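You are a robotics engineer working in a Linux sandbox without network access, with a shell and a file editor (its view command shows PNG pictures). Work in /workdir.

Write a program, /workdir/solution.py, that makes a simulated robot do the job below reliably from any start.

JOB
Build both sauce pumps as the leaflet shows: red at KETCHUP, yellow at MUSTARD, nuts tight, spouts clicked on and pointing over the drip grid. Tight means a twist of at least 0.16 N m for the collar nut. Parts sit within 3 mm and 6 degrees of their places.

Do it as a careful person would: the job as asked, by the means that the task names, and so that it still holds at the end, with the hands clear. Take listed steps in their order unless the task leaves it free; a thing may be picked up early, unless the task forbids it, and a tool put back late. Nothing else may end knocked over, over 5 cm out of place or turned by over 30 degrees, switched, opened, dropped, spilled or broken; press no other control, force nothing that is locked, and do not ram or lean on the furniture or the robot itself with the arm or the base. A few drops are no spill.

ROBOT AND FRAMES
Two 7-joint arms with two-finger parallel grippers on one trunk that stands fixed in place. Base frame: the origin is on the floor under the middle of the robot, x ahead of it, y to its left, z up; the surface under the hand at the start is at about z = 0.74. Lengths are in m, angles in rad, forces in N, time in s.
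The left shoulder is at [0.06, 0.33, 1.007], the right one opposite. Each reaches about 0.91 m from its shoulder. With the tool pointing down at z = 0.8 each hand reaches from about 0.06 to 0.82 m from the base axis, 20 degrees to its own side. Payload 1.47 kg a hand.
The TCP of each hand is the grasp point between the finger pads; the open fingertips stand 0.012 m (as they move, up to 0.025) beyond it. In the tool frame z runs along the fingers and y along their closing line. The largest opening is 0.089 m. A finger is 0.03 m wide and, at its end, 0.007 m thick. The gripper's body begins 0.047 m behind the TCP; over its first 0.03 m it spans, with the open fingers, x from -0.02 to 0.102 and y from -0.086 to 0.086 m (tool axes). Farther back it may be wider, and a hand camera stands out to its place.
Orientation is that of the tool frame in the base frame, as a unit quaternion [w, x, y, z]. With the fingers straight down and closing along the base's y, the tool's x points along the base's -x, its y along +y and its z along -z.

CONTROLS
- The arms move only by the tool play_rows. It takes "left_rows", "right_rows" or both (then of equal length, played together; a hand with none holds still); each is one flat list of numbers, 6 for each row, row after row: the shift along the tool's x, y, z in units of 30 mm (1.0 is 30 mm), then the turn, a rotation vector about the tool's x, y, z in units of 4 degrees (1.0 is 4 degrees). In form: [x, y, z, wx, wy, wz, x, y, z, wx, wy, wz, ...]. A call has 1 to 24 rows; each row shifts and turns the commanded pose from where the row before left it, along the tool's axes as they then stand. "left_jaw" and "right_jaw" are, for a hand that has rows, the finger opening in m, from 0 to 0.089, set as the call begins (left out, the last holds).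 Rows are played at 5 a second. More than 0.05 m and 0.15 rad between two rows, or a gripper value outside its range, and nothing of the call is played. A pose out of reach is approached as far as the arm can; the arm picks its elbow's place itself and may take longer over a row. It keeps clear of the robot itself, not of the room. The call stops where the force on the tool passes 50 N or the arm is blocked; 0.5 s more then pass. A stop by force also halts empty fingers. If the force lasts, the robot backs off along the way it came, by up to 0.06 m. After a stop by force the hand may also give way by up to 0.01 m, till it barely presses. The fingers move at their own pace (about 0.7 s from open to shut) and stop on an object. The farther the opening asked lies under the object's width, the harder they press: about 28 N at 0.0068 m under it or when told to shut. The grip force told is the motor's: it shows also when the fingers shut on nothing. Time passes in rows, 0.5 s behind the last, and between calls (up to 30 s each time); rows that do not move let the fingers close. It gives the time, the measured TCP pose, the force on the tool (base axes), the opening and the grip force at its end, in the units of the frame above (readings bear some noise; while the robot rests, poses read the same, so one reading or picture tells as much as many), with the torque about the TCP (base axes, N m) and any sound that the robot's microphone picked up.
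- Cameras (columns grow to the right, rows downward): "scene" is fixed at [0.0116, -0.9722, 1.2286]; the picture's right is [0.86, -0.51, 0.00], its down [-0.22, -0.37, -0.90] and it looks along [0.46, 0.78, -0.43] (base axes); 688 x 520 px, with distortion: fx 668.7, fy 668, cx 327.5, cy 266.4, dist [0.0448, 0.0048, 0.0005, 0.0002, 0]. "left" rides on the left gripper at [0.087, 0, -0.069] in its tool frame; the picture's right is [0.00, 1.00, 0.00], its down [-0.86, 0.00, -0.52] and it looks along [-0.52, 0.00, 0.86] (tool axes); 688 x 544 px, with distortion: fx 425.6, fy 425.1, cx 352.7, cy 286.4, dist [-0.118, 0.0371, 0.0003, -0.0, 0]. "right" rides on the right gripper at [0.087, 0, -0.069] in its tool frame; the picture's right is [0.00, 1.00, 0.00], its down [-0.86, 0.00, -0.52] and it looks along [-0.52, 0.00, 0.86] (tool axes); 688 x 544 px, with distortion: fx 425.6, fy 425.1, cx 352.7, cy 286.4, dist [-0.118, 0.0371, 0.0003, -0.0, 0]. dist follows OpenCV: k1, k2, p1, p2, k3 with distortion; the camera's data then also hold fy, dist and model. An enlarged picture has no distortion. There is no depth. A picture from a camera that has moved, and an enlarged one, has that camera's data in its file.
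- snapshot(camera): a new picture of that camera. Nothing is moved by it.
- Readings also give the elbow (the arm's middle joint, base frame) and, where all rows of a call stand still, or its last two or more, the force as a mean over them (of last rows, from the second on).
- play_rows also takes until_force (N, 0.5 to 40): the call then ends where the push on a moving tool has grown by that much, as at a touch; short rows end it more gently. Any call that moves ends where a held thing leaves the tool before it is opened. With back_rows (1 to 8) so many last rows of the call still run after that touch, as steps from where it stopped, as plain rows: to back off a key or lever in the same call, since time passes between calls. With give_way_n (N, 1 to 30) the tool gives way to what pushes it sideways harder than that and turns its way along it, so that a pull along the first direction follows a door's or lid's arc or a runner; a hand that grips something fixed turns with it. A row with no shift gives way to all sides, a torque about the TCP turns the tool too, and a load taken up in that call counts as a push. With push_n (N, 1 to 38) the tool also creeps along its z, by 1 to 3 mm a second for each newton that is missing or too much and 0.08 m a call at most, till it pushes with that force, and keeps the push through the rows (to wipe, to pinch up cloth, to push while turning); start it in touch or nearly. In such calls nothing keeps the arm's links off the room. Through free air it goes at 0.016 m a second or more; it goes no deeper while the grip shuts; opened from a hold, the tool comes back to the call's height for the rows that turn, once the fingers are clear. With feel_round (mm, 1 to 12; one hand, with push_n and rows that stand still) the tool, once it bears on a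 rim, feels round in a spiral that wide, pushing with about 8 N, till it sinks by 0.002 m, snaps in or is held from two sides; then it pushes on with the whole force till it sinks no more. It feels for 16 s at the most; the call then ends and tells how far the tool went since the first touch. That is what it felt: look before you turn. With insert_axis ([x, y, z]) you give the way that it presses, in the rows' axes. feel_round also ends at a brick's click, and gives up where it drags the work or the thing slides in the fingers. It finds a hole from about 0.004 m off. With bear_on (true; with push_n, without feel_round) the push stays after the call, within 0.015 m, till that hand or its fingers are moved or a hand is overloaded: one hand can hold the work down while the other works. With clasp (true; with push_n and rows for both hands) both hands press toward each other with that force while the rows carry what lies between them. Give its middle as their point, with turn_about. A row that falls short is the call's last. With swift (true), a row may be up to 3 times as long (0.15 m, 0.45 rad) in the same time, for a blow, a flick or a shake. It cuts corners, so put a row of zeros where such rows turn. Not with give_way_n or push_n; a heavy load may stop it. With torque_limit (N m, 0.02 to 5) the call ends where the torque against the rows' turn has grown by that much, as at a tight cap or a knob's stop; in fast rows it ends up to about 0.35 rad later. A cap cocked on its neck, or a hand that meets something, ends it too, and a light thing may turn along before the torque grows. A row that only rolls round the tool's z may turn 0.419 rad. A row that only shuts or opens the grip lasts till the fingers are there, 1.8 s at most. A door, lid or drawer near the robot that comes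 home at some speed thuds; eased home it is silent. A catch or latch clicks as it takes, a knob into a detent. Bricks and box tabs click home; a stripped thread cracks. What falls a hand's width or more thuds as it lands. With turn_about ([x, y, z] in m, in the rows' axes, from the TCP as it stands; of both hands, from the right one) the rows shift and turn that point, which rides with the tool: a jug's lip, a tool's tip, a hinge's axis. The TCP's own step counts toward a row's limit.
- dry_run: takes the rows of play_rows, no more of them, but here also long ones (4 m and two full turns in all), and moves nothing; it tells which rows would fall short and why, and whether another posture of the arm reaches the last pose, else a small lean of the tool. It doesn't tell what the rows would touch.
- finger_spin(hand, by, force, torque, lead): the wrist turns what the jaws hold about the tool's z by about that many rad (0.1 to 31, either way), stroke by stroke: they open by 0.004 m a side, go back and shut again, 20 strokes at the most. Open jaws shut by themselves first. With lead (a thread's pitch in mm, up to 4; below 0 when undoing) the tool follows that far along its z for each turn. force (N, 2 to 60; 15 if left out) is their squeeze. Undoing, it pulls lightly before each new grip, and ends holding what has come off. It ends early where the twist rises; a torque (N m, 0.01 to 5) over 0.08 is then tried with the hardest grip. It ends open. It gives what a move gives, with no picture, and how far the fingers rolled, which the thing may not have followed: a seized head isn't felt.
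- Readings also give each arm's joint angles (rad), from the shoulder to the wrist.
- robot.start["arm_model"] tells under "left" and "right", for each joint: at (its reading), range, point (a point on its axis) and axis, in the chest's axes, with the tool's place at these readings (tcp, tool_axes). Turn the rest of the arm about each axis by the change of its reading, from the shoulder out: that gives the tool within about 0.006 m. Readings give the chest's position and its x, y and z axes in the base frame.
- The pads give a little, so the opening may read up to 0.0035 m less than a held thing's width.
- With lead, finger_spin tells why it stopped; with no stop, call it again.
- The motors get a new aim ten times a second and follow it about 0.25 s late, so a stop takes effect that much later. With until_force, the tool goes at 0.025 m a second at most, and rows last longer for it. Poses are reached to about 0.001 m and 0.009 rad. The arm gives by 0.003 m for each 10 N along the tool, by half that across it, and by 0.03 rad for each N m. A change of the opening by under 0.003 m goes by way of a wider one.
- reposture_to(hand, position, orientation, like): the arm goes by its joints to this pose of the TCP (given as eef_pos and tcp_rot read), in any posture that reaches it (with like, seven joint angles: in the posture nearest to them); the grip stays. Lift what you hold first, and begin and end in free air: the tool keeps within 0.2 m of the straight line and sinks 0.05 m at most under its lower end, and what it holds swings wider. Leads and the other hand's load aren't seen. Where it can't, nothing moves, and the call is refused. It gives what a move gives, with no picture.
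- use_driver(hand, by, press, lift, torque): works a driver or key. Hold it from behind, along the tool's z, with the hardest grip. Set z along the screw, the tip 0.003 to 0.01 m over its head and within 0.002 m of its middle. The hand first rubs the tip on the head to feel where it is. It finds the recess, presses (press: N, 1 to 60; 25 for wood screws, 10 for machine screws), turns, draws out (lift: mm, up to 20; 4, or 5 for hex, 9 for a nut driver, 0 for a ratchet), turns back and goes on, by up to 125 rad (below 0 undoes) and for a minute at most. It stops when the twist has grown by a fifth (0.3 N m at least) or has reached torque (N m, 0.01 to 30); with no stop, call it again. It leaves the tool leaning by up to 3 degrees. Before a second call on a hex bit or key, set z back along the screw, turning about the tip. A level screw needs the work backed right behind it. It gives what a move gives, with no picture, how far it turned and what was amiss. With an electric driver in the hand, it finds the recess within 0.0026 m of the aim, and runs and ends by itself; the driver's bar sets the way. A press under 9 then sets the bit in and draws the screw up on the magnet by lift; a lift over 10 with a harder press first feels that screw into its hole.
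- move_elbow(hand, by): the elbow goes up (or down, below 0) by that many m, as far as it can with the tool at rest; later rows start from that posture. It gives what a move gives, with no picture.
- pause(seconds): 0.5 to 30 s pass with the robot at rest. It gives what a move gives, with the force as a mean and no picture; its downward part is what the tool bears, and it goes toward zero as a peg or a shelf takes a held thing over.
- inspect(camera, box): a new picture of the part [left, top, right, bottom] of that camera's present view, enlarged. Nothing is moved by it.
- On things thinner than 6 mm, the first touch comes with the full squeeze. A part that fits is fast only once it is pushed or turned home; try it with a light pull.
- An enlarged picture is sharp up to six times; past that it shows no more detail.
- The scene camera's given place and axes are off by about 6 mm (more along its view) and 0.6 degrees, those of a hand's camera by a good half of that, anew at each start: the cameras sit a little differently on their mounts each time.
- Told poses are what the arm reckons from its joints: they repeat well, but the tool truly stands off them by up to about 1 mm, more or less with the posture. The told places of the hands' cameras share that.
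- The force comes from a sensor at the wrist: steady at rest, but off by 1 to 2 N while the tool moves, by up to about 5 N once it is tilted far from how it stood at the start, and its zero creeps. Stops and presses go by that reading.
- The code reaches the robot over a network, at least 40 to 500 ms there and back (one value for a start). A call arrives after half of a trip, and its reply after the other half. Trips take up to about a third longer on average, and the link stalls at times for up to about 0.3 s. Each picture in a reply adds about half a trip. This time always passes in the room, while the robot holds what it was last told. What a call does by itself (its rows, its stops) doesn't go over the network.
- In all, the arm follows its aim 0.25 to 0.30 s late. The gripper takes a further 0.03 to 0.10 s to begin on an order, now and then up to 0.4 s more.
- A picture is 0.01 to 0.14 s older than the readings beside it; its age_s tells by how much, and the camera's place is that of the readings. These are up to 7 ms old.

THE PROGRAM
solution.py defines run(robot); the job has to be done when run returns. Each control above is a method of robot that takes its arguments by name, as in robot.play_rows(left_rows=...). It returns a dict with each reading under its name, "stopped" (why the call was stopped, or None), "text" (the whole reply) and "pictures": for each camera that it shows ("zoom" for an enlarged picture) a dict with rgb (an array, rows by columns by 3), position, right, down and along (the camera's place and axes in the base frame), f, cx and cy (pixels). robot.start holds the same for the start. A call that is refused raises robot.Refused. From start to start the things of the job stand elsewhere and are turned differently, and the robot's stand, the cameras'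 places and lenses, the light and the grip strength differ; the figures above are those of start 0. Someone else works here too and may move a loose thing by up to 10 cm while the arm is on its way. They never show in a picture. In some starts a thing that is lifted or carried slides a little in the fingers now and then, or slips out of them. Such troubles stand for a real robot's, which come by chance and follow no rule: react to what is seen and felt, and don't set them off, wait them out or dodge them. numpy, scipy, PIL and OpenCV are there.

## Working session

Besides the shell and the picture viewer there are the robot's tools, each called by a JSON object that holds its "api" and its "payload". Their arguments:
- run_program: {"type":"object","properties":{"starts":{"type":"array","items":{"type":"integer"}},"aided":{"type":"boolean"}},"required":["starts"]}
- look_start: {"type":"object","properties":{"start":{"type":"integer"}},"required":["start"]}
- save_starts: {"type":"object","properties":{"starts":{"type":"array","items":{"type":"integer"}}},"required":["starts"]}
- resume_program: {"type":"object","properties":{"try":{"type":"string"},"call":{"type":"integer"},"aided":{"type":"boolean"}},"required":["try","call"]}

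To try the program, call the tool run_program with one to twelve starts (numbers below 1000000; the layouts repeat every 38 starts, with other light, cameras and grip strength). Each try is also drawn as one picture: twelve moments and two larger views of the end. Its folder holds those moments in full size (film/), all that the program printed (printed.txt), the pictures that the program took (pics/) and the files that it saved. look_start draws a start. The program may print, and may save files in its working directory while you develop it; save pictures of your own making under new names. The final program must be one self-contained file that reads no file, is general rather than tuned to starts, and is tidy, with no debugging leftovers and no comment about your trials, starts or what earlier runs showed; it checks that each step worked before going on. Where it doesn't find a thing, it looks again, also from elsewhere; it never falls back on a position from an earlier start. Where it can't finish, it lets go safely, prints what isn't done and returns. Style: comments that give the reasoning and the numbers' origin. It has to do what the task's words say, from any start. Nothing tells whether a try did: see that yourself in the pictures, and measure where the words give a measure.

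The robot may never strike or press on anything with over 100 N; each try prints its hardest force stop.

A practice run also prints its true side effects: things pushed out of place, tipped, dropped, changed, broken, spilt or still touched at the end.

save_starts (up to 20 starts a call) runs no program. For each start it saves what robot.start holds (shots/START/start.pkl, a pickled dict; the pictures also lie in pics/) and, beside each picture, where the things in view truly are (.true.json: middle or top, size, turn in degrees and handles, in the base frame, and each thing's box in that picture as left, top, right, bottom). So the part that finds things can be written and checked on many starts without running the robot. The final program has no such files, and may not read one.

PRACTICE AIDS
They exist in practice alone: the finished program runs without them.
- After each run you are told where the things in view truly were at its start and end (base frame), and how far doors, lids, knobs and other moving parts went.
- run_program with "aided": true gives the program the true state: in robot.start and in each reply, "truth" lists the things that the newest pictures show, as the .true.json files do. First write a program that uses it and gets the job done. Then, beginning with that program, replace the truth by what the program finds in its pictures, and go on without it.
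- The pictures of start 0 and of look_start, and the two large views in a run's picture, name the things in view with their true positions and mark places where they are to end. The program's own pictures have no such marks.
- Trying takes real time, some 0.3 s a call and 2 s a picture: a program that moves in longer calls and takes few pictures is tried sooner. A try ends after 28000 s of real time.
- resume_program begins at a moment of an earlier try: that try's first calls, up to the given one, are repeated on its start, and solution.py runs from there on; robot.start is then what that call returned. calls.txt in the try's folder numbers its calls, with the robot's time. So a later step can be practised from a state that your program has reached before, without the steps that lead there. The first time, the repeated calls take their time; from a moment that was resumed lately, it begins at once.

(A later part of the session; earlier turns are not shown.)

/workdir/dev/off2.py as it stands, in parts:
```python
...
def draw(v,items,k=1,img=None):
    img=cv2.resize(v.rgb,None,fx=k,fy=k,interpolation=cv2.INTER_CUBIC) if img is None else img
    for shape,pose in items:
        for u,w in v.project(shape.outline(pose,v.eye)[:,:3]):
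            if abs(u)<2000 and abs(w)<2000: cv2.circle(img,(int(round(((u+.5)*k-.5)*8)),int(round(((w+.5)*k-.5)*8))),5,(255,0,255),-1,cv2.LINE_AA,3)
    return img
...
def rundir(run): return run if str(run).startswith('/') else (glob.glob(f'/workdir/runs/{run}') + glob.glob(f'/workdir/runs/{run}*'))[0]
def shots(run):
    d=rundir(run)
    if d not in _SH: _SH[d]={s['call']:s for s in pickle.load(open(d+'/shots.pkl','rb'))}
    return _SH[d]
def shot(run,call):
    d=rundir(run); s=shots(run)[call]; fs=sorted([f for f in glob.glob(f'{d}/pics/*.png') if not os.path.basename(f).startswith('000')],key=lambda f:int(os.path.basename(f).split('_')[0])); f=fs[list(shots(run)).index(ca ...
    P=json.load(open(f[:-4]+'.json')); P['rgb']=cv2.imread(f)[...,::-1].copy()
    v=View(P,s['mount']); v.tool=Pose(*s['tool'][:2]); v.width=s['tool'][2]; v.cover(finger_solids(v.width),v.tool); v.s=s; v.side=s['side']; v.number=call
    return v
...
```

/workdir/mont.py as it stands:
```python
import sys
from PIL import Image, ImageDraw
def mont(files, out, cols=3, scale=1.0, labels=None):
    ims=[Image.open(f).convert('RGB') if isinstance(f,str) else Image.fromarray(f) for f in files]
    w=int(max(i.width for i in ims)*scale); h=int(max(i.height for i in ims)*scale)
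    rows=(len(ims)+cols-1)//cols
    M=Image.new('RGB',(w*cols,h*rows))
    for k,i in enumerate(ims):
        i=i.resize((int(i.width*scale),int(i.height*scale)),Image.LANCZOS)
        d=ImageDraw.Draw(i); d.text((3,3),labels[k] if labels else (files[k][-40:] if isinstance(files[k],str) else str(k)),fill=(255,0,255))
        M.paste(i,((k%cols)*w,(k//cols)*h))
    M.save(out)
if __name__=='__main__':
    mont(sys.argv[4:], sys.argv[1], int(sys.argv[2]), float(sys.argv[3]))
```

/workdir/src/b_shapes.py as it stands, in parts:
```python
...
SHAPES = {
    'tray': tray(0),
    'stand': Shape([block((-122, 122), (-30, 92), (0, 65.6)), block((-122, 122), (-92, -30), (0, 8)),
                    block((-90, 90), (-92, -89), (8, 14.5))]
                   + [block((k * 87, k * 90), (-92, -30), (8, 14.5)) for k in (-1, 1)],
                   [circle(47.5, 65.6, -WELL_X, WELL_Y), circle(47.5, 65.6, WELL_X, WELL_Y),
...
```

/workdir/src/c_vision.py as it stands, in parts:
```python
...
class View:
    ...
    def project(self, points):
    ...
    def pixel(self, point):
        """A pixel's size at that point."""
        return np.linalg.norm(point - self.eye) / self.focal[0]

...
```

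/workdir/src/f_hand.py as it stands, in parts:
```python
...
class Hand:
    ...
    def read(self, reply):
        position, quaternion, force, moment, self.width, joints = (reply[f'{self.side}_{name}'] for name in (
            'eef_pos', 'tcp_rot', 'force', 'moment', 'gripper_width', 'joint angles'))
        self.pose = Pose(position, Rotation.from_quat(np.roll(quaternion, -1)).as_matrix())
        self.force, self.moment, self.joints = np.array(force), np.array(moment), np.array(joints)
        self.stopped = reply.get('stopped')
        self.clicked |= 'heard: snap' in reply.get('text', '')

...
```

```bash
cd /workdir && for s in 0 1 2 3 5 6; do echo "=== $s"; grep -E '^(DROP|LOST|SETBACK|LEFT|NO RESCUE|Trace|  examined|  rescue|  release|END|.*Error)' runs/035_start$s/log.txt | cut -c1-230; done
```

```text
=== 0
DROP cylinder [500.1 -111.4 837.4 y-17.5 t25.9]
DROP red plunger [443.5 228.6 825.0 y56.5 t25.6]
DROP ball [440.0 27.1 835.0 y33.5 t25.6]
DROP lid [464.0 34.5 826.8 y23.0 t68.7]
DROP spring [509.9 72.9 785.1 y-65.6 t25.9]
LOST cylinder [([0.504, -0.082, 0.804], 0)]
  examined cylinder c203 0.32 cylinder [513.8 -53.8 916.0 y-19.0 t17.9] -0.95 TRUTH [ -4.1 -12.1 -59. ] y-145 t0
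LOST plunger [([0.518, 0.209, 0.754], 94)]
  examined plunger c220 0.64 red plunger [470.9 224.5 754.7 y69.7 t85.7] 0.07 TRUTH [ 0.5  2.3 -4.5] y165 t94
LOST ball [([0.404, 0.013, 0.756], 168)]
  examined ball c236 0.70 ball [404.0 12.2 749.6 y-0.0 t0.0] 1.00 TRUTH [-0.   0.8 -1.6] y138 t168
LOST lid [([0.466, 0.034, 0.766], 9)]
  examined lid c252 0.84 lid [465.0 35.3 754.7 y-69.0 t9.0] 0.99 TRUTH [1.  0.4 0.5] y-64 t9
LOST spring [([0.526, 0.121, 0.756], 90), ([0.215, -0.36, 0.767], 0)]
  examined spring c268 0.45 spring [530.5 148.6 754.5 y169.5 t89.5] 0.01 TRUTH [ 0.5 -1.   1.2] y170 t90
  rescue red plunger cost 2.08 left w12/28 tool [563.3 189.2 775.1 y-20.9 t25.7] -> [457.0 160.0 844.2 y-0.0 t60.0] part [470.0 160.0 744.0 y180.0 t0.0]
  release [469.7 159.4 746.4 y179.9 t0.1] TRUTH [ 9.2  0.5 -1.4] y-9 t4
  examined plunger c296 0.83 red plunger [475.9 159.1 744.7 y-3.7 t0.3] 1.00 TRUTH [ 0.2  0.7 -0.7] y-9 t0
  rescue lid cost 0.02 left w46/58 tool [464.9 29.7 789.8 y-90.5 t9.0] -> [630.0 20.0 775.6 y-90.0 t0.0] part [630.0 20.0 740.0 y90.0 t0.0]
  release [630.0 20.0 740.3 y90.1 t0.1] TRUTH [ 0.   1.  -0.3] y-64 t0
  examined lid c325 0.81 lid [629.2 20.0 739.7 y-110.2 t0.4] 1.00 TRUTH [0.9 0.9 0.3] y-64 t0
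LEFT [] ['cylinder', 'spring']
END [[], []] cpu 195
=== 1
DROP lid [646.7 -144.2 877.2 y12.1 t68.4]
DROP cylinder [484.1 141.9 778.7 y52.9 t25.9]
DROP ring [711.0 -184.0 863.3 y13.4 t66.0]
DROP yellow plunger [616.5 -270.9 835.8 y-52.3 t25.8]
DROP spring [740.4 74.1 851.7 y11.0 t22.5]
LOST lid [([0.654, -0.046, 0.761], 160)]
  examined lid c201 0.62 lid [653.9 -41.3 771.1 y-42.3 t19.4] -0.94 TRUTH [-0.2 -1.   0.3] y-14 t160
LOST cylinder [([0.552, 0.12, 0.763], 87)]
  examined cylinder c218 0.53 cylinder [499.6 139.4 759.5 y70.5 t86.6] 0.06 TRUTH [-0.  -0.8  0.2] y68 t87
LOST ring [([0.644, -0.233, 0.759], 90)]
  examined ring c235 0.33 ring [667.2 -218.3 818.4 y-129.2 t88.6] 0.03 TRUTH [-17.7 -19.1 -59.6] y-129 t90
LOST plunger [([0.622, -0.322, 0.75], 94)]
  examined plunger c251 0.45 yellow plunger [616.9 -273.2 753.1 y7.6 t89.5] 0.01 TRUTH [-1.5  0.7 -3.6] y-173 t94
LOST spring [([0.741, 0.079, 0.781], 0)]
  examined spring c267 0.63 spring [740.0 80.7 806.4 y-10.8 t0.8] -1.00 TRUTH [ 0.7 -1.7  1.6] y137 t0
NO RESCUE lid [653.9 -41.3 771.1 y-85.0 t19.4]
  rescue cylinder cost 1.46 left w31/47 tool [538.5 125.6 778.0 y-19.6 t26.6] -> [474.0 180.0 785.3 y-0.0 t60.0] part [490.0 180.0 743.0 y180.0 t0.0]
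  release [490.2 179.8 743.7 y-180.0 t0.1] TRUTH [0.8 0.3 0.6] y64 t0
  examined cylinder c296 0.79 cylinder [490.9 180.1 744.0 y1.9 t0.2] 1.00 TRUTH [0.2 0.  0.3] y64 t0
NO RESCUE lid [653.9 -41.3 771.1 y-85.0 t19.4]
LEFT [('lid', [653.9 -41.3 771.1 y-85.0 t19.4])] ['plunger', 'ring']
END [[], []] cpu 219
=== 2
DROP red plunger [563.7 113.5 814.7 y36.5 t26.0]
DROP lid [597.8 -142.2 857.4 y-64.7 t69.0]
DROP spring [398.4 -18.9 845.4 y62.4 t26.2]
DROP ring [452.1 -17.1 848.6 y23.0 t65.8]
DROP red spout [420.3 118.7 842.6 y-58.5 t63.0]
LOST plunger [([0.568, 0.19, 0.754], 94)]
  examined plunger c194 0.72 red plunger [576.5 141.5 756.2 y-168.3 t86.2] -0.07 TRUTH [ 1.8 -0.4  1.1] y14 t94
LOST lid [([0.613, -0.151, 0.759], 12)]
  examined lid c211 0.77 lid [612.0 -147.5 747.6 y-166.1 t11.0] 0.98 TRUTH [ 0.5 -1.5  0.6] y176 t12
LOST spring [([0.352, 0.0, 0.752], 90)]
  examined spring c227 0.57 spring [379.3 1.0 749.7 y-87.9 t87.5] 0.04 TRUTH [-0.3  0.   1.1] y-88 t90
LOST ring [([0.395, -0.045, 0.751], 90)]
  examined ring c243 0.82 ring [396.9 -51.0 750.9 y25.4 t89.1] -0.02 TRUTH [ 1.1 -0.4  0.2] y-154 t90
LOST spout []
  examined spout c260 0.59 red spout [390.9 164.5 776.0 y-23.5 t44.5] -0.71 
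NO RESCUE red plunger [576.5 141.5 756.2 y101.8 t86.2]
  rescue lid cost 0.04 right w46/58 tool [613.4 -154.1 782.5 y101.8 t11.0] -> [410.0 -140.0 775.6 y0.0 t0.0] part [410.0 -140.0 740.0 y0.0 t0.0]
  release [410.3 -140.0 739.2 y0.0 t0.2] TRUTH [0.7 0.1 0.8] y74 t0
  examined lid c290 0.85 lid [410.0 -139.2 739.8 y-165.5 t0.2] 1.00 TRUTH [ 1.  -0.8  0.2] y74 t0
NO RESCUE red plunger [576.5 141.5 756.2 y101.8 t86.2]
  rescue spring cost 1.36 left w22/38 tool [344.8 -0.3 772.7 y-177.9 t27.5] -> [468.5 -140.0 775.5 y-0.0 t60.0] part [490.0 -140.0 740.0 y180.0 t0.0]
  release [490.6 -140.5 740.3 y180.0 t0.2] TRUTH [-0.5 -0.5  0.7] y8 t3
  examined spring c321 0.70 spring [487.8 -140.1 742.8 y141.9 t2.6] 1.00 TRUTH [ 0.7 -2.  -2.8] y8 t0
NO RESCUE red plunger [576.5 141.5 756.2 y101.8 t86.2]
  rescue ring cost 2.50 right w22/38 tool [393.5 -56.6 771.6 y-64.6 t15.0] -> [363.8 73.8 771.3 y45.0 t61.4] part [371.0 81.0 745.2 y-152.0 t28.6]
  release [371.2 81.7 743.8 y-152.2 t28.6] TRUTH [-0.6 -1.1  1. ] y-85 t30
SETBACK the right hand was stopped: stopped (right hand): the force on the tool passed its limit at 50 N (the readings are from after the stop); the commanded pose is now the measured one
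NO RESCUE red plunger [576.5 141.5 756.2 y101.8 t86.2]
  rescue red spout cost 5.62 right w9/25 tool [420.1 136.0 789.2 y156.8 t6.6] -> [335.4 -43.8 785.5 y-1.5 t43.1] part [367.3 -43.3 756.9 y-170.8 t90.0]
SETBACK the fingers did not close on the red spout
NO RESCUE red plunger [576.5 141.5 756.2 y101.8 t86.2]
LEFT [('red plunger', [576.5 141.5 756.2 y101.8 t86.2])] ['spout', 'ring']
END [[], []] cpu 264
=== 3
DROP lid [789.2 97.7 877.0 y-50.9 t68.6]
DROP spring [557.7 -75.8 816.0 y-54.0 t25.9]
DROP red spout [609.9 1.0 881.2 y116.0 t63.1]
DROP red plunger [686.9 52.8 825.5 y-42.0 t26.1]
DROP ball [612.3 -159.5 845.7 y55.3 t26.0]
LOST lid [([0.763, 0.124, 0.761], 9)]
  examined lid c192 0.87 lid [764.2 124.1 750.5 y-100.3 t8.7] 0.99 TRUTH [ 0.5 -0.1 -0.4] y-126 t9
LOST spring [([0.552, -0.071, 0.775], 0)]
  examined spring c208 0.72 spring [551.8 -71.3 751.1 y-176.0 t0.6] 1.00 TRUTH [ 0.1  0.  -3.1] y-6 t0
LOST spout []
  examined spout c224 0.00
LOST plunger [([0.69, 0.047, 0.79], 0)]
  examined plunger c240 0.36 red plunger [700.1 44.4 741.2 y-102.9 t6.1] 0.99 TRUTH [-5.   1.1 -0.9] y154 t0
LOST ball [([0.628, -0.165, 0.756], 123)]
  examined ball c257 0.38 ball [606.6 -149.4 807.1 y0.0 t0.0] 1.00 TRUTH [ 21.4 -15.6 -59.1] y90 t123
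  rescue lid cost 0.02 left w46/58 tool [758.8 124.0 785.7 y0.7 t8.7] -> [710.0 140.0 779.6 y0.0 t0.0] part [710.0 140.0 744.0 y0.0 t0.0]
  release [710.6 139.6 743.9 y-0.1 t0.1] TRUTH [0.4 0.4 0.1] y-127 t0
  examined lid c284 0.86 lid [710.6 139.6 743.9 y-55.6 t0.1] 1.00 TRUTH [0.4 0.4 0.1] y-127 t0
LEFT [] ['spout', 'plunger', 'ball']
END [[], []] cpu 180
=== 5
DROP red plunger [501.2 -104.5 845.5 y9.5 t26.1]
DROP spring [520.3 -190.7 836.2 y101.0 t25.6]
DROP ring [463.1 -356.3 908.7 y-99.4 t65.9]
DROP lid [527.1 -239.6 877.2 y23.2 t68.9]
DROP ball [522.3 -140.1 842.0 y23.3 t25.8]
LOST plunger [([0.562, -0.067, 0.815], 94)]
  examined plunger c201 0.46 red plunger [520.7 -93.5 817.0 y127.4 t82.6] 0.13 TRUTH [ 1.9 -3.7 -8.4] y-56 t94
LOST spring [([0.515, -0.184, 0.775], 0)]
  examined spring c218 0.64 spring [513.5 -184.3 749.6 y-4.9 t0.3] 1.00 TRUTH [ 1.4  0.4 -1.6] y90 t0
LOST ring [([0.492, -0.389, 0.755], 90)]
  examined ring c234 0.29 ring [490.6 -371.3 752.6 y-0.6 t69.1] 0.36 TRUTH [  1.5 -11.1  -0.1] y-11 t90
LOST lid [([0.454, -0.338, 0.758], 173)]
  examined lid c250 0.64 lid [452.9 -338.7 769.2 y-104.0 t6.3] -0.99 TRUTH [ 2.2  0.9 -0.2] y-167 t173
LOST ball [([0.523, -0.149, 0.814], 61)]
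  examined ball c266 0.85 ball [521.1 -149.8 805.8 y0.0 t0.0] 1.00 TRUTH [1.9 0.8 0.2] y162 t61
  rescue lid cost 2.90 right w84/89 tool [451.4 -339.8 784.1 y21.7 t54.0] -> [624.9 -379.0 798.9 y75.0 t45.5] part [621.0 -393.6 799.5 y120.0 t74.5]
  release [620.7 -393.8 795.6 y119.9 t74.6] TRUTH [ 0.  -1.  -2.5] y109 t74
  examined lid c296 0.77 lid [638.4 -382.1 742.7 y-55.7 t0.2] 1.00 TRUTH [2.5 1.1 1.3] y28 t0
LEFT [] ['plunger', 'ring']
END [[], []] cpu 168
=== 6
DROP nut [637.8 -154.9 860.1 y-69.2 t65.8]
DROP red plunger [640.1 -109.0 844.5 y-83.9 t25.5]
DROP lid [496.2 -83.9 866.6 y-70.7 t68.9]
DROP ring [538.8 -241.2 848.2 y-130.8 t65.6]
DROP spring [671.0 -148.2 835.5 y-4.2 t25.8]
LOST nut []
  examined nut c204 0.34 nut [619.4 -129.9 828.2 y-124.3 t89.7] 0.00 
LOST plunger [([0.624, -0.112, 0.798], 0)]
  examined plunger c220 0.23 red plunger [690.8 -113.2 882.0 y-100.0 t42.0] -0.74 TRUTH [-34.3  -6.4 -46.8] y-158 t0
LOST lid [([0.484, -0.08, 0.76], 13)]
  examined lid c236 0.88 lid [485.7 -81.9 748.4 y170.1 t12.4] 0.98 TRUTH [0.  0.2 0.9] y-145 t13
LOST ring [([0.508, -0.203, 0.755], 180)]
  examined ring c252 0.76 ring [508.0 -202.9 748.4 y0.0 t1.5] 1.00 TRUTH [ 0.2 -0.1 -0.4] y38 t180
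LOST spring [([0.586, -0.112, 0.76], 90)]
  examined spring c268 0.41 spring [592.0 -87.4 810.1 y68.3 t20.3] 0.94 TRUTH [-10.6 -32.7 -75.4] y15 t90
  rescue lid cost 0.05 right w46/58 tool [480.2 -76.5 783.1 y135.7 t12.4] -> [490.0 160.0 779.6 y-0.0 t0.0] part [490.0 160.0 744.0 y180.0 t0.0]
  release [490.7 160.2 743.8 y179.8 t0.1] TRUTH [ 1.3 -0.2  0.2] y75 t0
  examined lid c298 0.87 lid [491.5 161.0 744.0 y151.2 t0.1] 1.00 TRUTH [ 0.5 -1.   0. ] y75 t0
LEFT [] ['nut', 'plunger', 'spring']
END [[], []] cpu 146
```

```bash
cd /workdir && cat dev/off2.py dev/show.py dev/t25.py; grep -n -B12 -A6 'passed its limit' runs/035_start2/log.txt | cut -c1-250 | head -60
```

```text
import glob, json, sys, os, re
sys.path.insert(0,'/workdir')
from mont import mont
os.chdir('/workdir')
for f in sorted(glob.glob('/workdir/src/*.py')): exec(compile(open(f).read(),f,'exec'))
def log(*a): print(*a)
STARTS=[0,1,2,3,4,5,6,7,9,10,17,18]
M0={'right':np.array([0.739,-0.783,-5.96,3.4842,-5.8495,-3.3948])*1e-3,'left':np.array([-1.3492,0.9469,7.3325,1.8042,1.0737,0.5131])*1e-3}
def loadv(f,mount=None):
    d=pickle.load(open(f,'rb'))
    if 'picture' in d:
        d['picture']['rgb']=cv2.imdecode(d['picture']['rgb'],1)
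        v=View(d['picture'],d['mount'] if mount is None else mount); p,R,w=d['tool']; v.note=d.get('note')
    else:
        pos,ax=d['told']
        v=View(dict(rgb=cv2.imdecode(d['rgb'],1),position=pos,right=ax[:,0],down=ax[:,1],along=ax[:,2],f=d['f'][0],fy=d['f'][1],cx=d['c'][0],cy=d['c'][1],dist=d['dist']),np.zeros(6) if mount is None else mount)
        p,R,w=d['tool']
    v.tool=Pose(p,R); v.width=w; v.cover(finger_solids(w),v.tool); v.name=os.path.basename(f); v.side='left' if 'left' in v.name else 'right'
    return v
def runviews(s,pat='',run='021'): return [loadv(f) for f in sorted(glob.glob(f'/workdir/runs/{run}_start{s}/v*.pkl')) if re.search(pat,os.path.basename(f))]
def runtruth(s,run='021'): return pickle.load(open(f'/workdir/runs/{run}_start{s}/truth.pkl','rb'))
def tfoot(t): return np.r_[t['centre'][:2], t['centre'][2]-t['size'][2]/2]
def draw(v,items,k=1,img=None):
    img=cv2.resize(v.rgb,None,fx=k,fy=k,interpolation=cv2.INTER_CUBIC) if img is None else img
    for shape,pose in items:
        for u,w in v.project(shape.outline(pose,v.eye)[:,:3]):
            if abs(u)<2000 and abs(w)<2000: cv2.circle(img,(int(round(((u+.5)*k-.5)*8)),int(round(((w+.5)*k-.5)*8))),5,(255,0,255),-1,cv2.LINE_AA,3)
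    return img
def residuals(v,shape,pose):
    eye=pose.inverse()@v.eye; out=[]
    for e in shape.edges[:6]+[s.flanks(eye) for s in shape.flanks]:
        e=shape.visible(e,eye)
        if len(e)<3: out.append('-'); continue
        E=np.c_[pose@e[:,:3],e[:,3:]@pose.R.T]
        found,n,hit,clear=find_edges(v,E,3); px=v.project(E[:,:3])
        rad=unit(e[:,:3]*[1,1,0])@pose.R.T
        g=((v.project(E[:,:3]+1e-3*rad)-px)*n).sum(1); miss=((found-px)*n).sum(1)
        m=hit&(np.abs(g)>0.5)
        out.append(f'{np.median(miss[m]/g[m]):+.2f}±{np.std(miss[m]/g[m]):.2f}({m.sum()}/{clear.sum()})' if m.sum()>2 else '-')
    return ' '.join(out)
def calviews(s,pat=''):
    M=pickle.load(open('/workdir/dev/mounts.pkl','rb')); vs=runviews(s,pat)
    for v in vs: v.remount(M[s,v.side])
    return vs
def rect(views,pose,hx,hy,z,res):
    xs,ys=spread(hx,res),spread(hy,res)[::-1]
    G=pose@np.stack(list(np.meshgrid(xs,ys))+[np.full((len(ys),len(xs)),z)],-1); tot=0; W=1e-6
    for v in views:
        rgb,ok=v.sample(v.project(G)); w=(ok*np.exp(-(apart(G,v.eye)/0.2)**2))[...,None]; tot=tot+rgb*w; W=W+w
    return tot/W
def ruler(img,hx,hy,res,step=0.01):
    img=np.ascontiguousarray(np.clip(img,0,255).astype(np.uint8)); H,W=img.shape[:2]
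    for x in spread(hx,step):
        u=int(round(W//2+x/res)); cv2.line(img,(u,0),(u,6),(255,0,255),1)
        if round(x/step)%2==0: cv2.putText(img,str(round(x*1e3)),(u-10,18),0,0.35,(255,0,255))
    for y in spread(hy,step):
        w=int(round(H//2-y/res)); cv2.line(img,(0,w),(6,w),(255,0,255),1)
        if round(y/step)%2==0: cv2.putText(img,str(round(y*1e3)),(8,w+4),0,0.35,(255,0,255))
    return img
def tune(make,par,cases,leeway=[.01,.01,0,0,0,.05],iters=4,span=3,prior=1.0):
    """cases: (views,pose). make(**par)->Shape. Joint GN on params with per-case planar pose."""
    names=list(par); x=np.array([par[n] for n in names],float); x0=x.copy(); poses=[c[1] for c in cases]
    def rows(S,eye): return np.concatenate(S.edges+[s.flanks(eye) for s in S.flanks])
    for it in range(iters):
        S=make(**dict(zip(names,x))); Sd=[make(**dict(zip(names,x+1e-6*d))) for d in np.eye(len(x))]
        H=np.eye(len(x))/prior**2; g=(x0-x)/prior**2; Q=[]
        for i,(vs,_) in enumerate(cases):
            poses[i],q=fit(vs,S,poses[i],leeway); P=poses[i]; Q.append(np.sort(q)[-2:].mean())
            n=len(x); Hc=np.zeros((n+6,n+6)); gc=np.zeros(n+6); Hc[n:,n:]=np.diag(1/(np.array(leeway)+1e-7)**2)
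            for v in vs:
                eye=P.inverse()@v.eye; e=rows(S,eye); vis=~np.any([s.hides(e[:,:3],eye) for s in S.solids],0)
                E=np.c_[P@e[:,:3],e[:,3:]@P.R.T][vis]; f,nn,hit,_=find_edges(v,E,span if it<2 else 2); px=v.project(E[:,:3]); miss=((f-px)*nn).sum(1)
                J=[]
                for s2 in Sd:
                    e2=rows(s2,eye); J.append(((v.project(P@e2[vis,:3])-px)*nn).sum(1)/1e-6 if len(e2)==len(e) else 0*miss)
                J+=[((v.project(E[:,:3]+1e-5*m)-px)*nn).sum(1)/1e-5 for m in list(np.eye(3))+[np.cross(a,E[:,:3]-P.p) for a in np.eye(3)]]
                J=np.stack(J,1); w=hit/(1+(miss/(1.0 if it<2 else .6))**2); Hc+=J.T@(J*w[:,None]); gc+=J.T@(w*miss)
            K=Hc[:n,n:]@np.linalg.inv(Hc[n:,n:]); H+=Hc[:n,:n]-K@Hc[n:,:n]; g+=gc[:n]-K@gc[n:]
        x=x+np.linalg.solve(H,g)
    print(' '.join(f'{n}={a:.2f}±{s:.2f}' for n,a,s in zip(names,x,np.sqrt(np.diag(np.linalg.inv(H))))),'q',np.round(np.percentile(Q,[0,50,100]),2))
    return dict(zip(names,x)),poses
_SH={}
def rundir(run): return run if str(run).startswith('/') else (glob.glob(f'/workdir/runs/{run}') + glob.glob(f'/workdir/runs/{run}*'))[0]
def shots(run):
    d=rundir(run)
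    if d not in _SH: _SH[d]={s['call']:s for s in pickle.load(open(d+'/shots.pkl','rb'))}
    return _SH[d]
def shot(run,call):
    d=rundir(run); s=shots(run)[call]; fs=sorted([f for f in glob.glob(f'{d}/pics/*.png') if not os.path.basename(f).startswith('000')],key=lambda f:int(os.path.basename(f).split('_')[0])); f=fs[list(shots(run)).index(call)-len(shots(run))]
    P=json.load(open(f[:-4]+'.json')); P['rgb']=cv2.imread(f)[...,::-1].copy()
    v=View(P,s['mount']); v.tool=Pose(*s['tool'][:2]); v.width=s['tool'][2]; v.cover(finger_solids(v.width),v.tool); v.s=s; v.side=s['side']; v.number=call
    return v
def loadstate(run,call):
    S=pickle.load(open(f'{rundir(run)}/state{call}.pkl','rb'))
    class R: start=pickle.load(open(f'{rundir(run)}/start.pkl','rb'))
    job=Job(R); restore(job,S); return job
exec(open('/workdir/dev/off2.py').read())
ims=[]
for a in sys.argv[1:]:
    run,c=a.split(':'); v=shot(run,int(c.rstrip('b'))); s=v.s
    P=Pose(*s['before' if c.endswith('b') else 'pose']) if 'pose' in s else None
    im=draw(v,[(SHAPES[s['kind']],P)] if P and s['kind'] in SHAPES else []); im=cv2.resize(im,None,fx=0.66,fy=0.66,interpolation=cv2.INTER_AREA); cv2.putText(im,a,(2,12),0,0.45,(255,0,255)); ims.append(im)
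while len(ims)%3: ims.append(ims[0]*0)
cv2.imwrite('v/a.png',np.vstack([np.hstack(ims[i:i+3]) for i in range(0,len(ims),3)])[...,::-1])
exec(open('/workdir/dev/off2.py').read())
CASES=[('034_start9',405,[392,396,400,404],k,c) for k,c in (('cylinder',(349,-43,766)),('lid',(441,-20,759)),('jar',(613,-228,786)),('spring',(537,-267,752)),('plunger',(416,-192,758)),('nut',(384,100,765)),('spout',(440,65,760)),('ball',(415,-212,756)))]
CASES+=[('034_start13',691,[678,682,686,690],k,c) for k,c in (('ball',(583,-120,756)),('spring',(616,-171,760)),('ring',(526,148,755)),('lid',(361,71,752)),('grid',(475,-107,765)))]
CASES+=[('034_start2',530,[517,521,525,529],k,c) for k,c in (('grid',(525,-81,762)),('ball',(434,-6,812)),('spring',(649,10,759)),('plunger',(493,42,813)),('ring',(531,-66,773)),('lid',(334,123,759)))]
if __name__=='__main__':
  ims=[]
  for n in map(int,sys.argv[1:]):
    run,st,calls,kind,c=CASES[n]; c=np.array(c)*1e-3
    job=loadstate(run,st); views=[shot(run,k) for k in calls]; mid=np.mean([v.eye for v in views],0)
    S=Searcher(job.bench,views,kind); t0=time.time(); F=S.candidates(mid-0.3,mid+0.3); t1=time.time()
    res=[]; tried=[]; rank=None
    for sc,p in F:
        pts=p@S.cloud[::7]
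        if not S.rests(p,0.006): continue
        if any(np.abs(p@S.middle-q@S.middle).max()<0.004 and np.abs(p.R[:,2]-q.R[:,2]).max()<0.15 for q in tried): continue
        tried.append(p); r=S.settle(p)
        if r: res.append((np.sort(r[0])[-3:].mean(),sc,len(tried),r[1],r[0]))
        if len(res)>=30 or len(tried)>600: break
    res.sort(key=lambda r:-r[0])
    print(n,kind,len(F)//4,f'{t1-t0:.1f}s {time.time()-t1:.1f}s',len(tried))
    good=[r for r in res if np.linalg.norm(r[3].pose@S.middle-c)<0.015]; bad=[r for r in res if r not in good]
    for r in good[:2]+bad[:2]: print('   ','G' if r in good else 'B',f'{r[0]:.2f} sc{r[1]:.2f} #{r[2]}',((r[3].pose@S.middle-c)*1e3).round(1),f'tilt {np.degrees(np.arccos(r[3].pose.R[2,2])):.0f}',r[4].round(2))
    for r in (good[:1] or [None])+(bad[:1] or [None]):
        if r is None: ims.append(np.zeros((200,200,3),np.uint8)); continue
        P=r[3].pose; v=job.bench.views_of(views,P@S.middle+0.02*UP); v=(v or views)[0]; im=draw(v,[(S.shape,P)],3); u=(v.project(P@S.middle)+.5)*3; rad=3*1.3*np.linalg.norm(S.cloud-S.middle,axis=1).max()/v.pixel(P.p)
        ims.append(cv2.warpAffine(im,np.array([[100/rad,0,100-u[0]*100/rad],[0,100/rad,100-u[1]*100/rad]]),(200,200),flags=cv2.INTER_AREA))
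  while len(ims)%6: ims.append(ims[0]*0)
  cv2.imwrite('v/a.png',np.vstack([np.hstack(ims[i:i+6]) for i in range(0,len(ims),6)])[...,::-1])
228-    c325 657.2 r play rows=4 jaw=0.0 [393.6 -56.6 772.1 y-64.7 t15.2] w21.3 f [ 0.   0.1 -0.6] mz0.01 q3=-0.0 q7=2.2
229-    c326 658.2 r play rows=2 [393.5 -56.8 807.0 y-64.6 t15.0] w21.3 f [-0.7  0.3 -0.6] mz-0.01 q3=0.1 q7=2.1
230-    c327 659.6 r play rows=3 [393.6 -56.5 877.5 y-64.6 t15.0] w21.3 f [-0.2  0.2 -0.7] mz0.02 q3=0.1 q7=2.0
231-REFUSED reposture_to it found no way there; nothing moved
232-    c329 664.9 r play rows=23 [364.3 73.6 877.0 y44.0 t61.3] w21.3 f [ 0.6  2.3 -1.3] mz-0.12 q3=-0.4 q7=0.2
233-    c330 666.4 r play rows=4 [363.7 73.7 786.7 y43.9 t61.3] w21.3 f [ 0.7  2.4 -1.2] mz-0.13 q3=-0.3 q7=0.3
234-    c331 670.9 r play rows=21 force=2.5 [363.9 74.2 770.1 y44.0 t61.3] w21.3 f [ 0.9  2.9 -0.6] mz-0.14 q3=-0.3 q7=0.3 stopped in row 19 (right hand): the force on the tool changed by as much as was asked; the commanded pose now 
235-  release [371.2 81.7 743.8 y-152.2 t28.6] TRUTH [-0.6 -1.1  1. ] y-85 t30
236-    c332 672.5 r play rows=4 jaw=0.038 [363.9 74.3 770.1 y44.0 t61.3] w37.5 f [ 0.7  2.6 -1.1] mz-0.14 q3=-0.3 q7=0.3
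237-    c333 673.8 r play rows=3 [332.8 42.8 793.8 y44.1 t61.3] w37.5 f [ 0.6  2.5 -1.5] mz-0.15 q3=-0.3 q7=0.3
238-    c334 674.8 r play rows=2 [332.9 42.9 819.6 y44.1 t61.3] w37.5 f [ 0.7  2.5 -1.5] mz-0.14 q3=-0.3 q7=0.3
239-    c335 676.1 r play rows=3 [332.9 42.5 864.3 y44.0 t61.3] w37.5 f [ 0.6  2.5 -1.4] mz-0.14 q3=-0.4 q7=0.2
240:    c336 678.1 r repo  [439.9 -16.7 832.7 y16.2 t38.4] w39.3 f [-2.8 -4.8  4.3] mz-0.09 q3=-0.2 q7=0.2 stops so far: 1, the hardest at 50 N stopped (right hand): the force on the tool passed its limit at 50 N (the readings are from after the stop
241:SETBACK the right hand was stopped: stopped (right hand): the force on the tool passed its limit at 50 N (the readings are from after the stop); the commanded pose is now the measured one
242-NO RESCUE red plunger [576.5 141.5 756.2 y101.8 t86.2]
243-  rescue red spout cost 5.62 right w9/25 tool [420.1 136.0 789.2 y156.8 t6.6] -> [335.4 -43.8 785.5 y-1.5 t43.1] part [367.3 -43.3 756.9 y-170.8 t90.0]
244-    c337 694.2 r play rows=3 [438.8 -13.8 875.4 y16.2 t38.7] w39.6 f [ 0.3  1.6 -1.7] mz-0.11 q3=-0.4 q7=-0.1 stops so far: 1, the hardest at 50 N
245-    c338 697.0 r repo  [425.4 133.0 877.8 y156.8 t6.4] w39.6 f [ 0.  -0.4 -0.3] mz0.01 q3=0.0 q7=-1.9 stops so far: 1, the hardest at 50 N
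246-    c339 698.0 r play rows=2 jaw=0.0253 [425.2 133.0 838.4 y156.8 t6.4] w24.9 f [-0.1 -0.1 -0.1] mz0.02 q3=0.0 q7=-1.9 stops so far: 1, the hardest at 50 N
247-    c340 700.9 r play rows=11 force=4.0 [420.5 135.9 788.7 y156.8 t6.4] w24.9 f [-0.4 -0.3  0.3] mz0.01 q3=0.0 q7=-1.9 stops so far: 1, the hardest at 50 N
```

View /workdir/runs/035_start2/film.png

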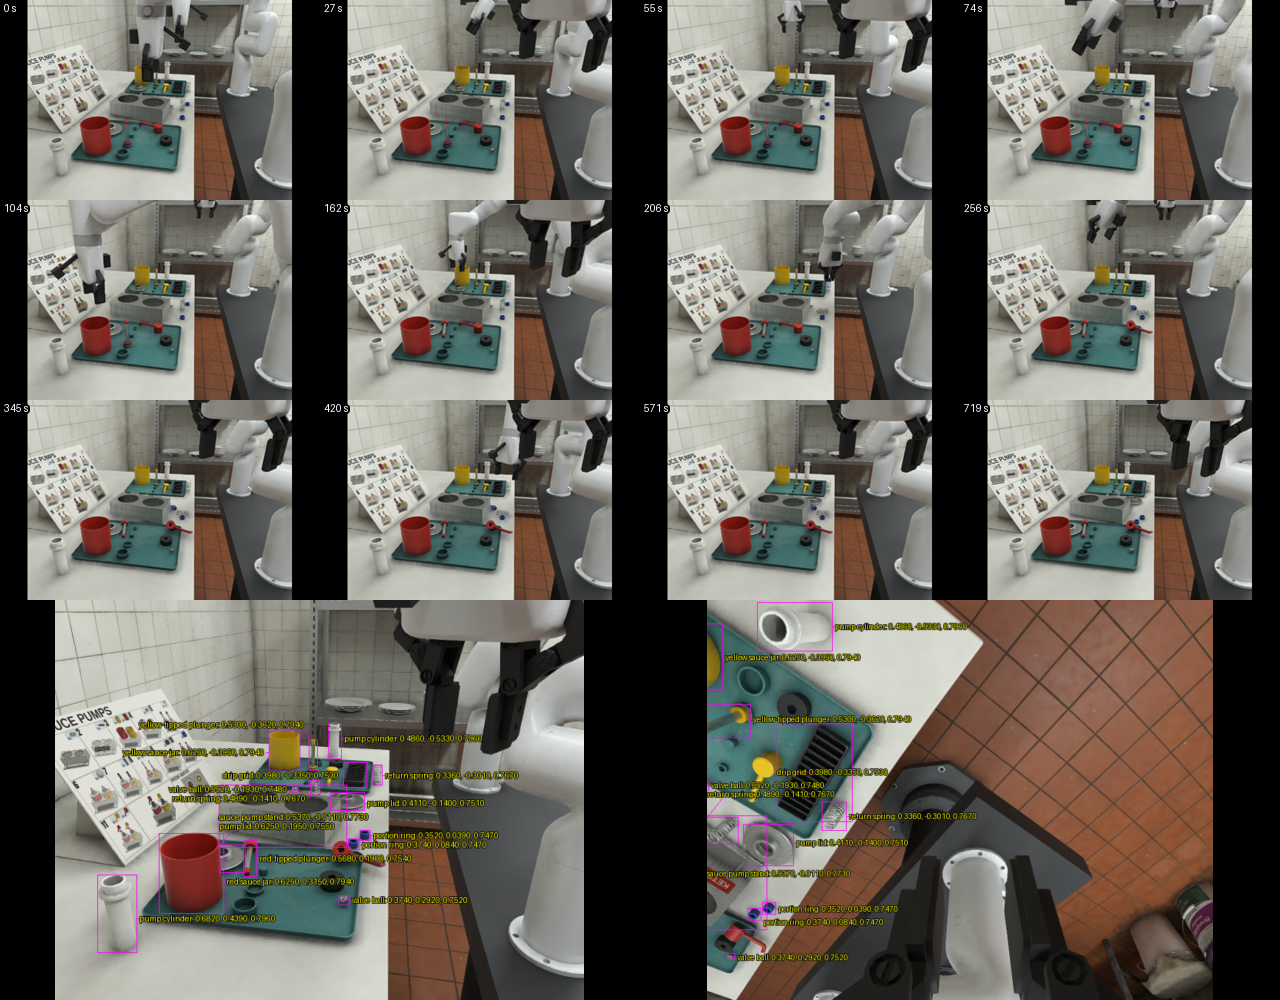

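```bash
cd /workdir && grep -n -E '^ *33[4-7]' runs/035_start2/calls.txt | cut -c1-420; cat > dev/t27.py <<'EOF'
exec(open('/workdir/dev/off2.py').read())
def examines(run):
    S=[s for s in shots(run).values() if s.get('what')=='examine']; groups=[]
    for s in S:
        if groups and groups[-1][0]['kind']==s['kind'] and np.allclose(groups[-1][0]['place'],s['place']): groups[-1].append(s)
        else: groups.append([s])
    return groups
def state_after(run,call):
    n=sorted(int(re.findall(r'state(\d+)',f)[0]) for f in glob.glob(rundir(run)+'/state*.pkl'))
    return min(k for k in n if k>=call)
def crop(v,items,c,rad,size=240):
    im=draw(v,items,2); u=(v.project(c)+.5)*2; rad=2*rad/v.pixel(c); h=size/2
    return cv2.warpAffine(im,np.array([[h/rad,0,h-u[0]*h/rad],[0,h/rad,h-u[1]*h/rad]]),(size,size),flags=cv2.INTER_AREA)
if __name__=='__main__':
    rows=[]
    for a in sys.argv[1:]:
        s,i=a.split(':'); run='035_start'+s; g=examines(run)[int(i)]
        views=[shot(run,x['call']) for x in g]; kind=g[0]['kind']
        row=[crop(v,[],g[0]['place'],SHAPES[kind].reach+0.02,300) for v in views]
        while len(row)<4: row.append(row[0]*0)
        cv2.putText(row[0],f'{a} {kind}',(2,12),0,0.45,(255,0,255)); rows.append(np.hstack(row))
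    cv2.imwrite('v/a.png',np.vstack(rows)[...,::-1])
EOF
python3 dev/t27.py 0:4 1:3 3:3 5:2 2:4
```

```text
334:334 676.1 s play_rows
335:335 678.1 s reposture_to
336:336 694.2 s play_rows
337:337 697.0 s reposture_to
```

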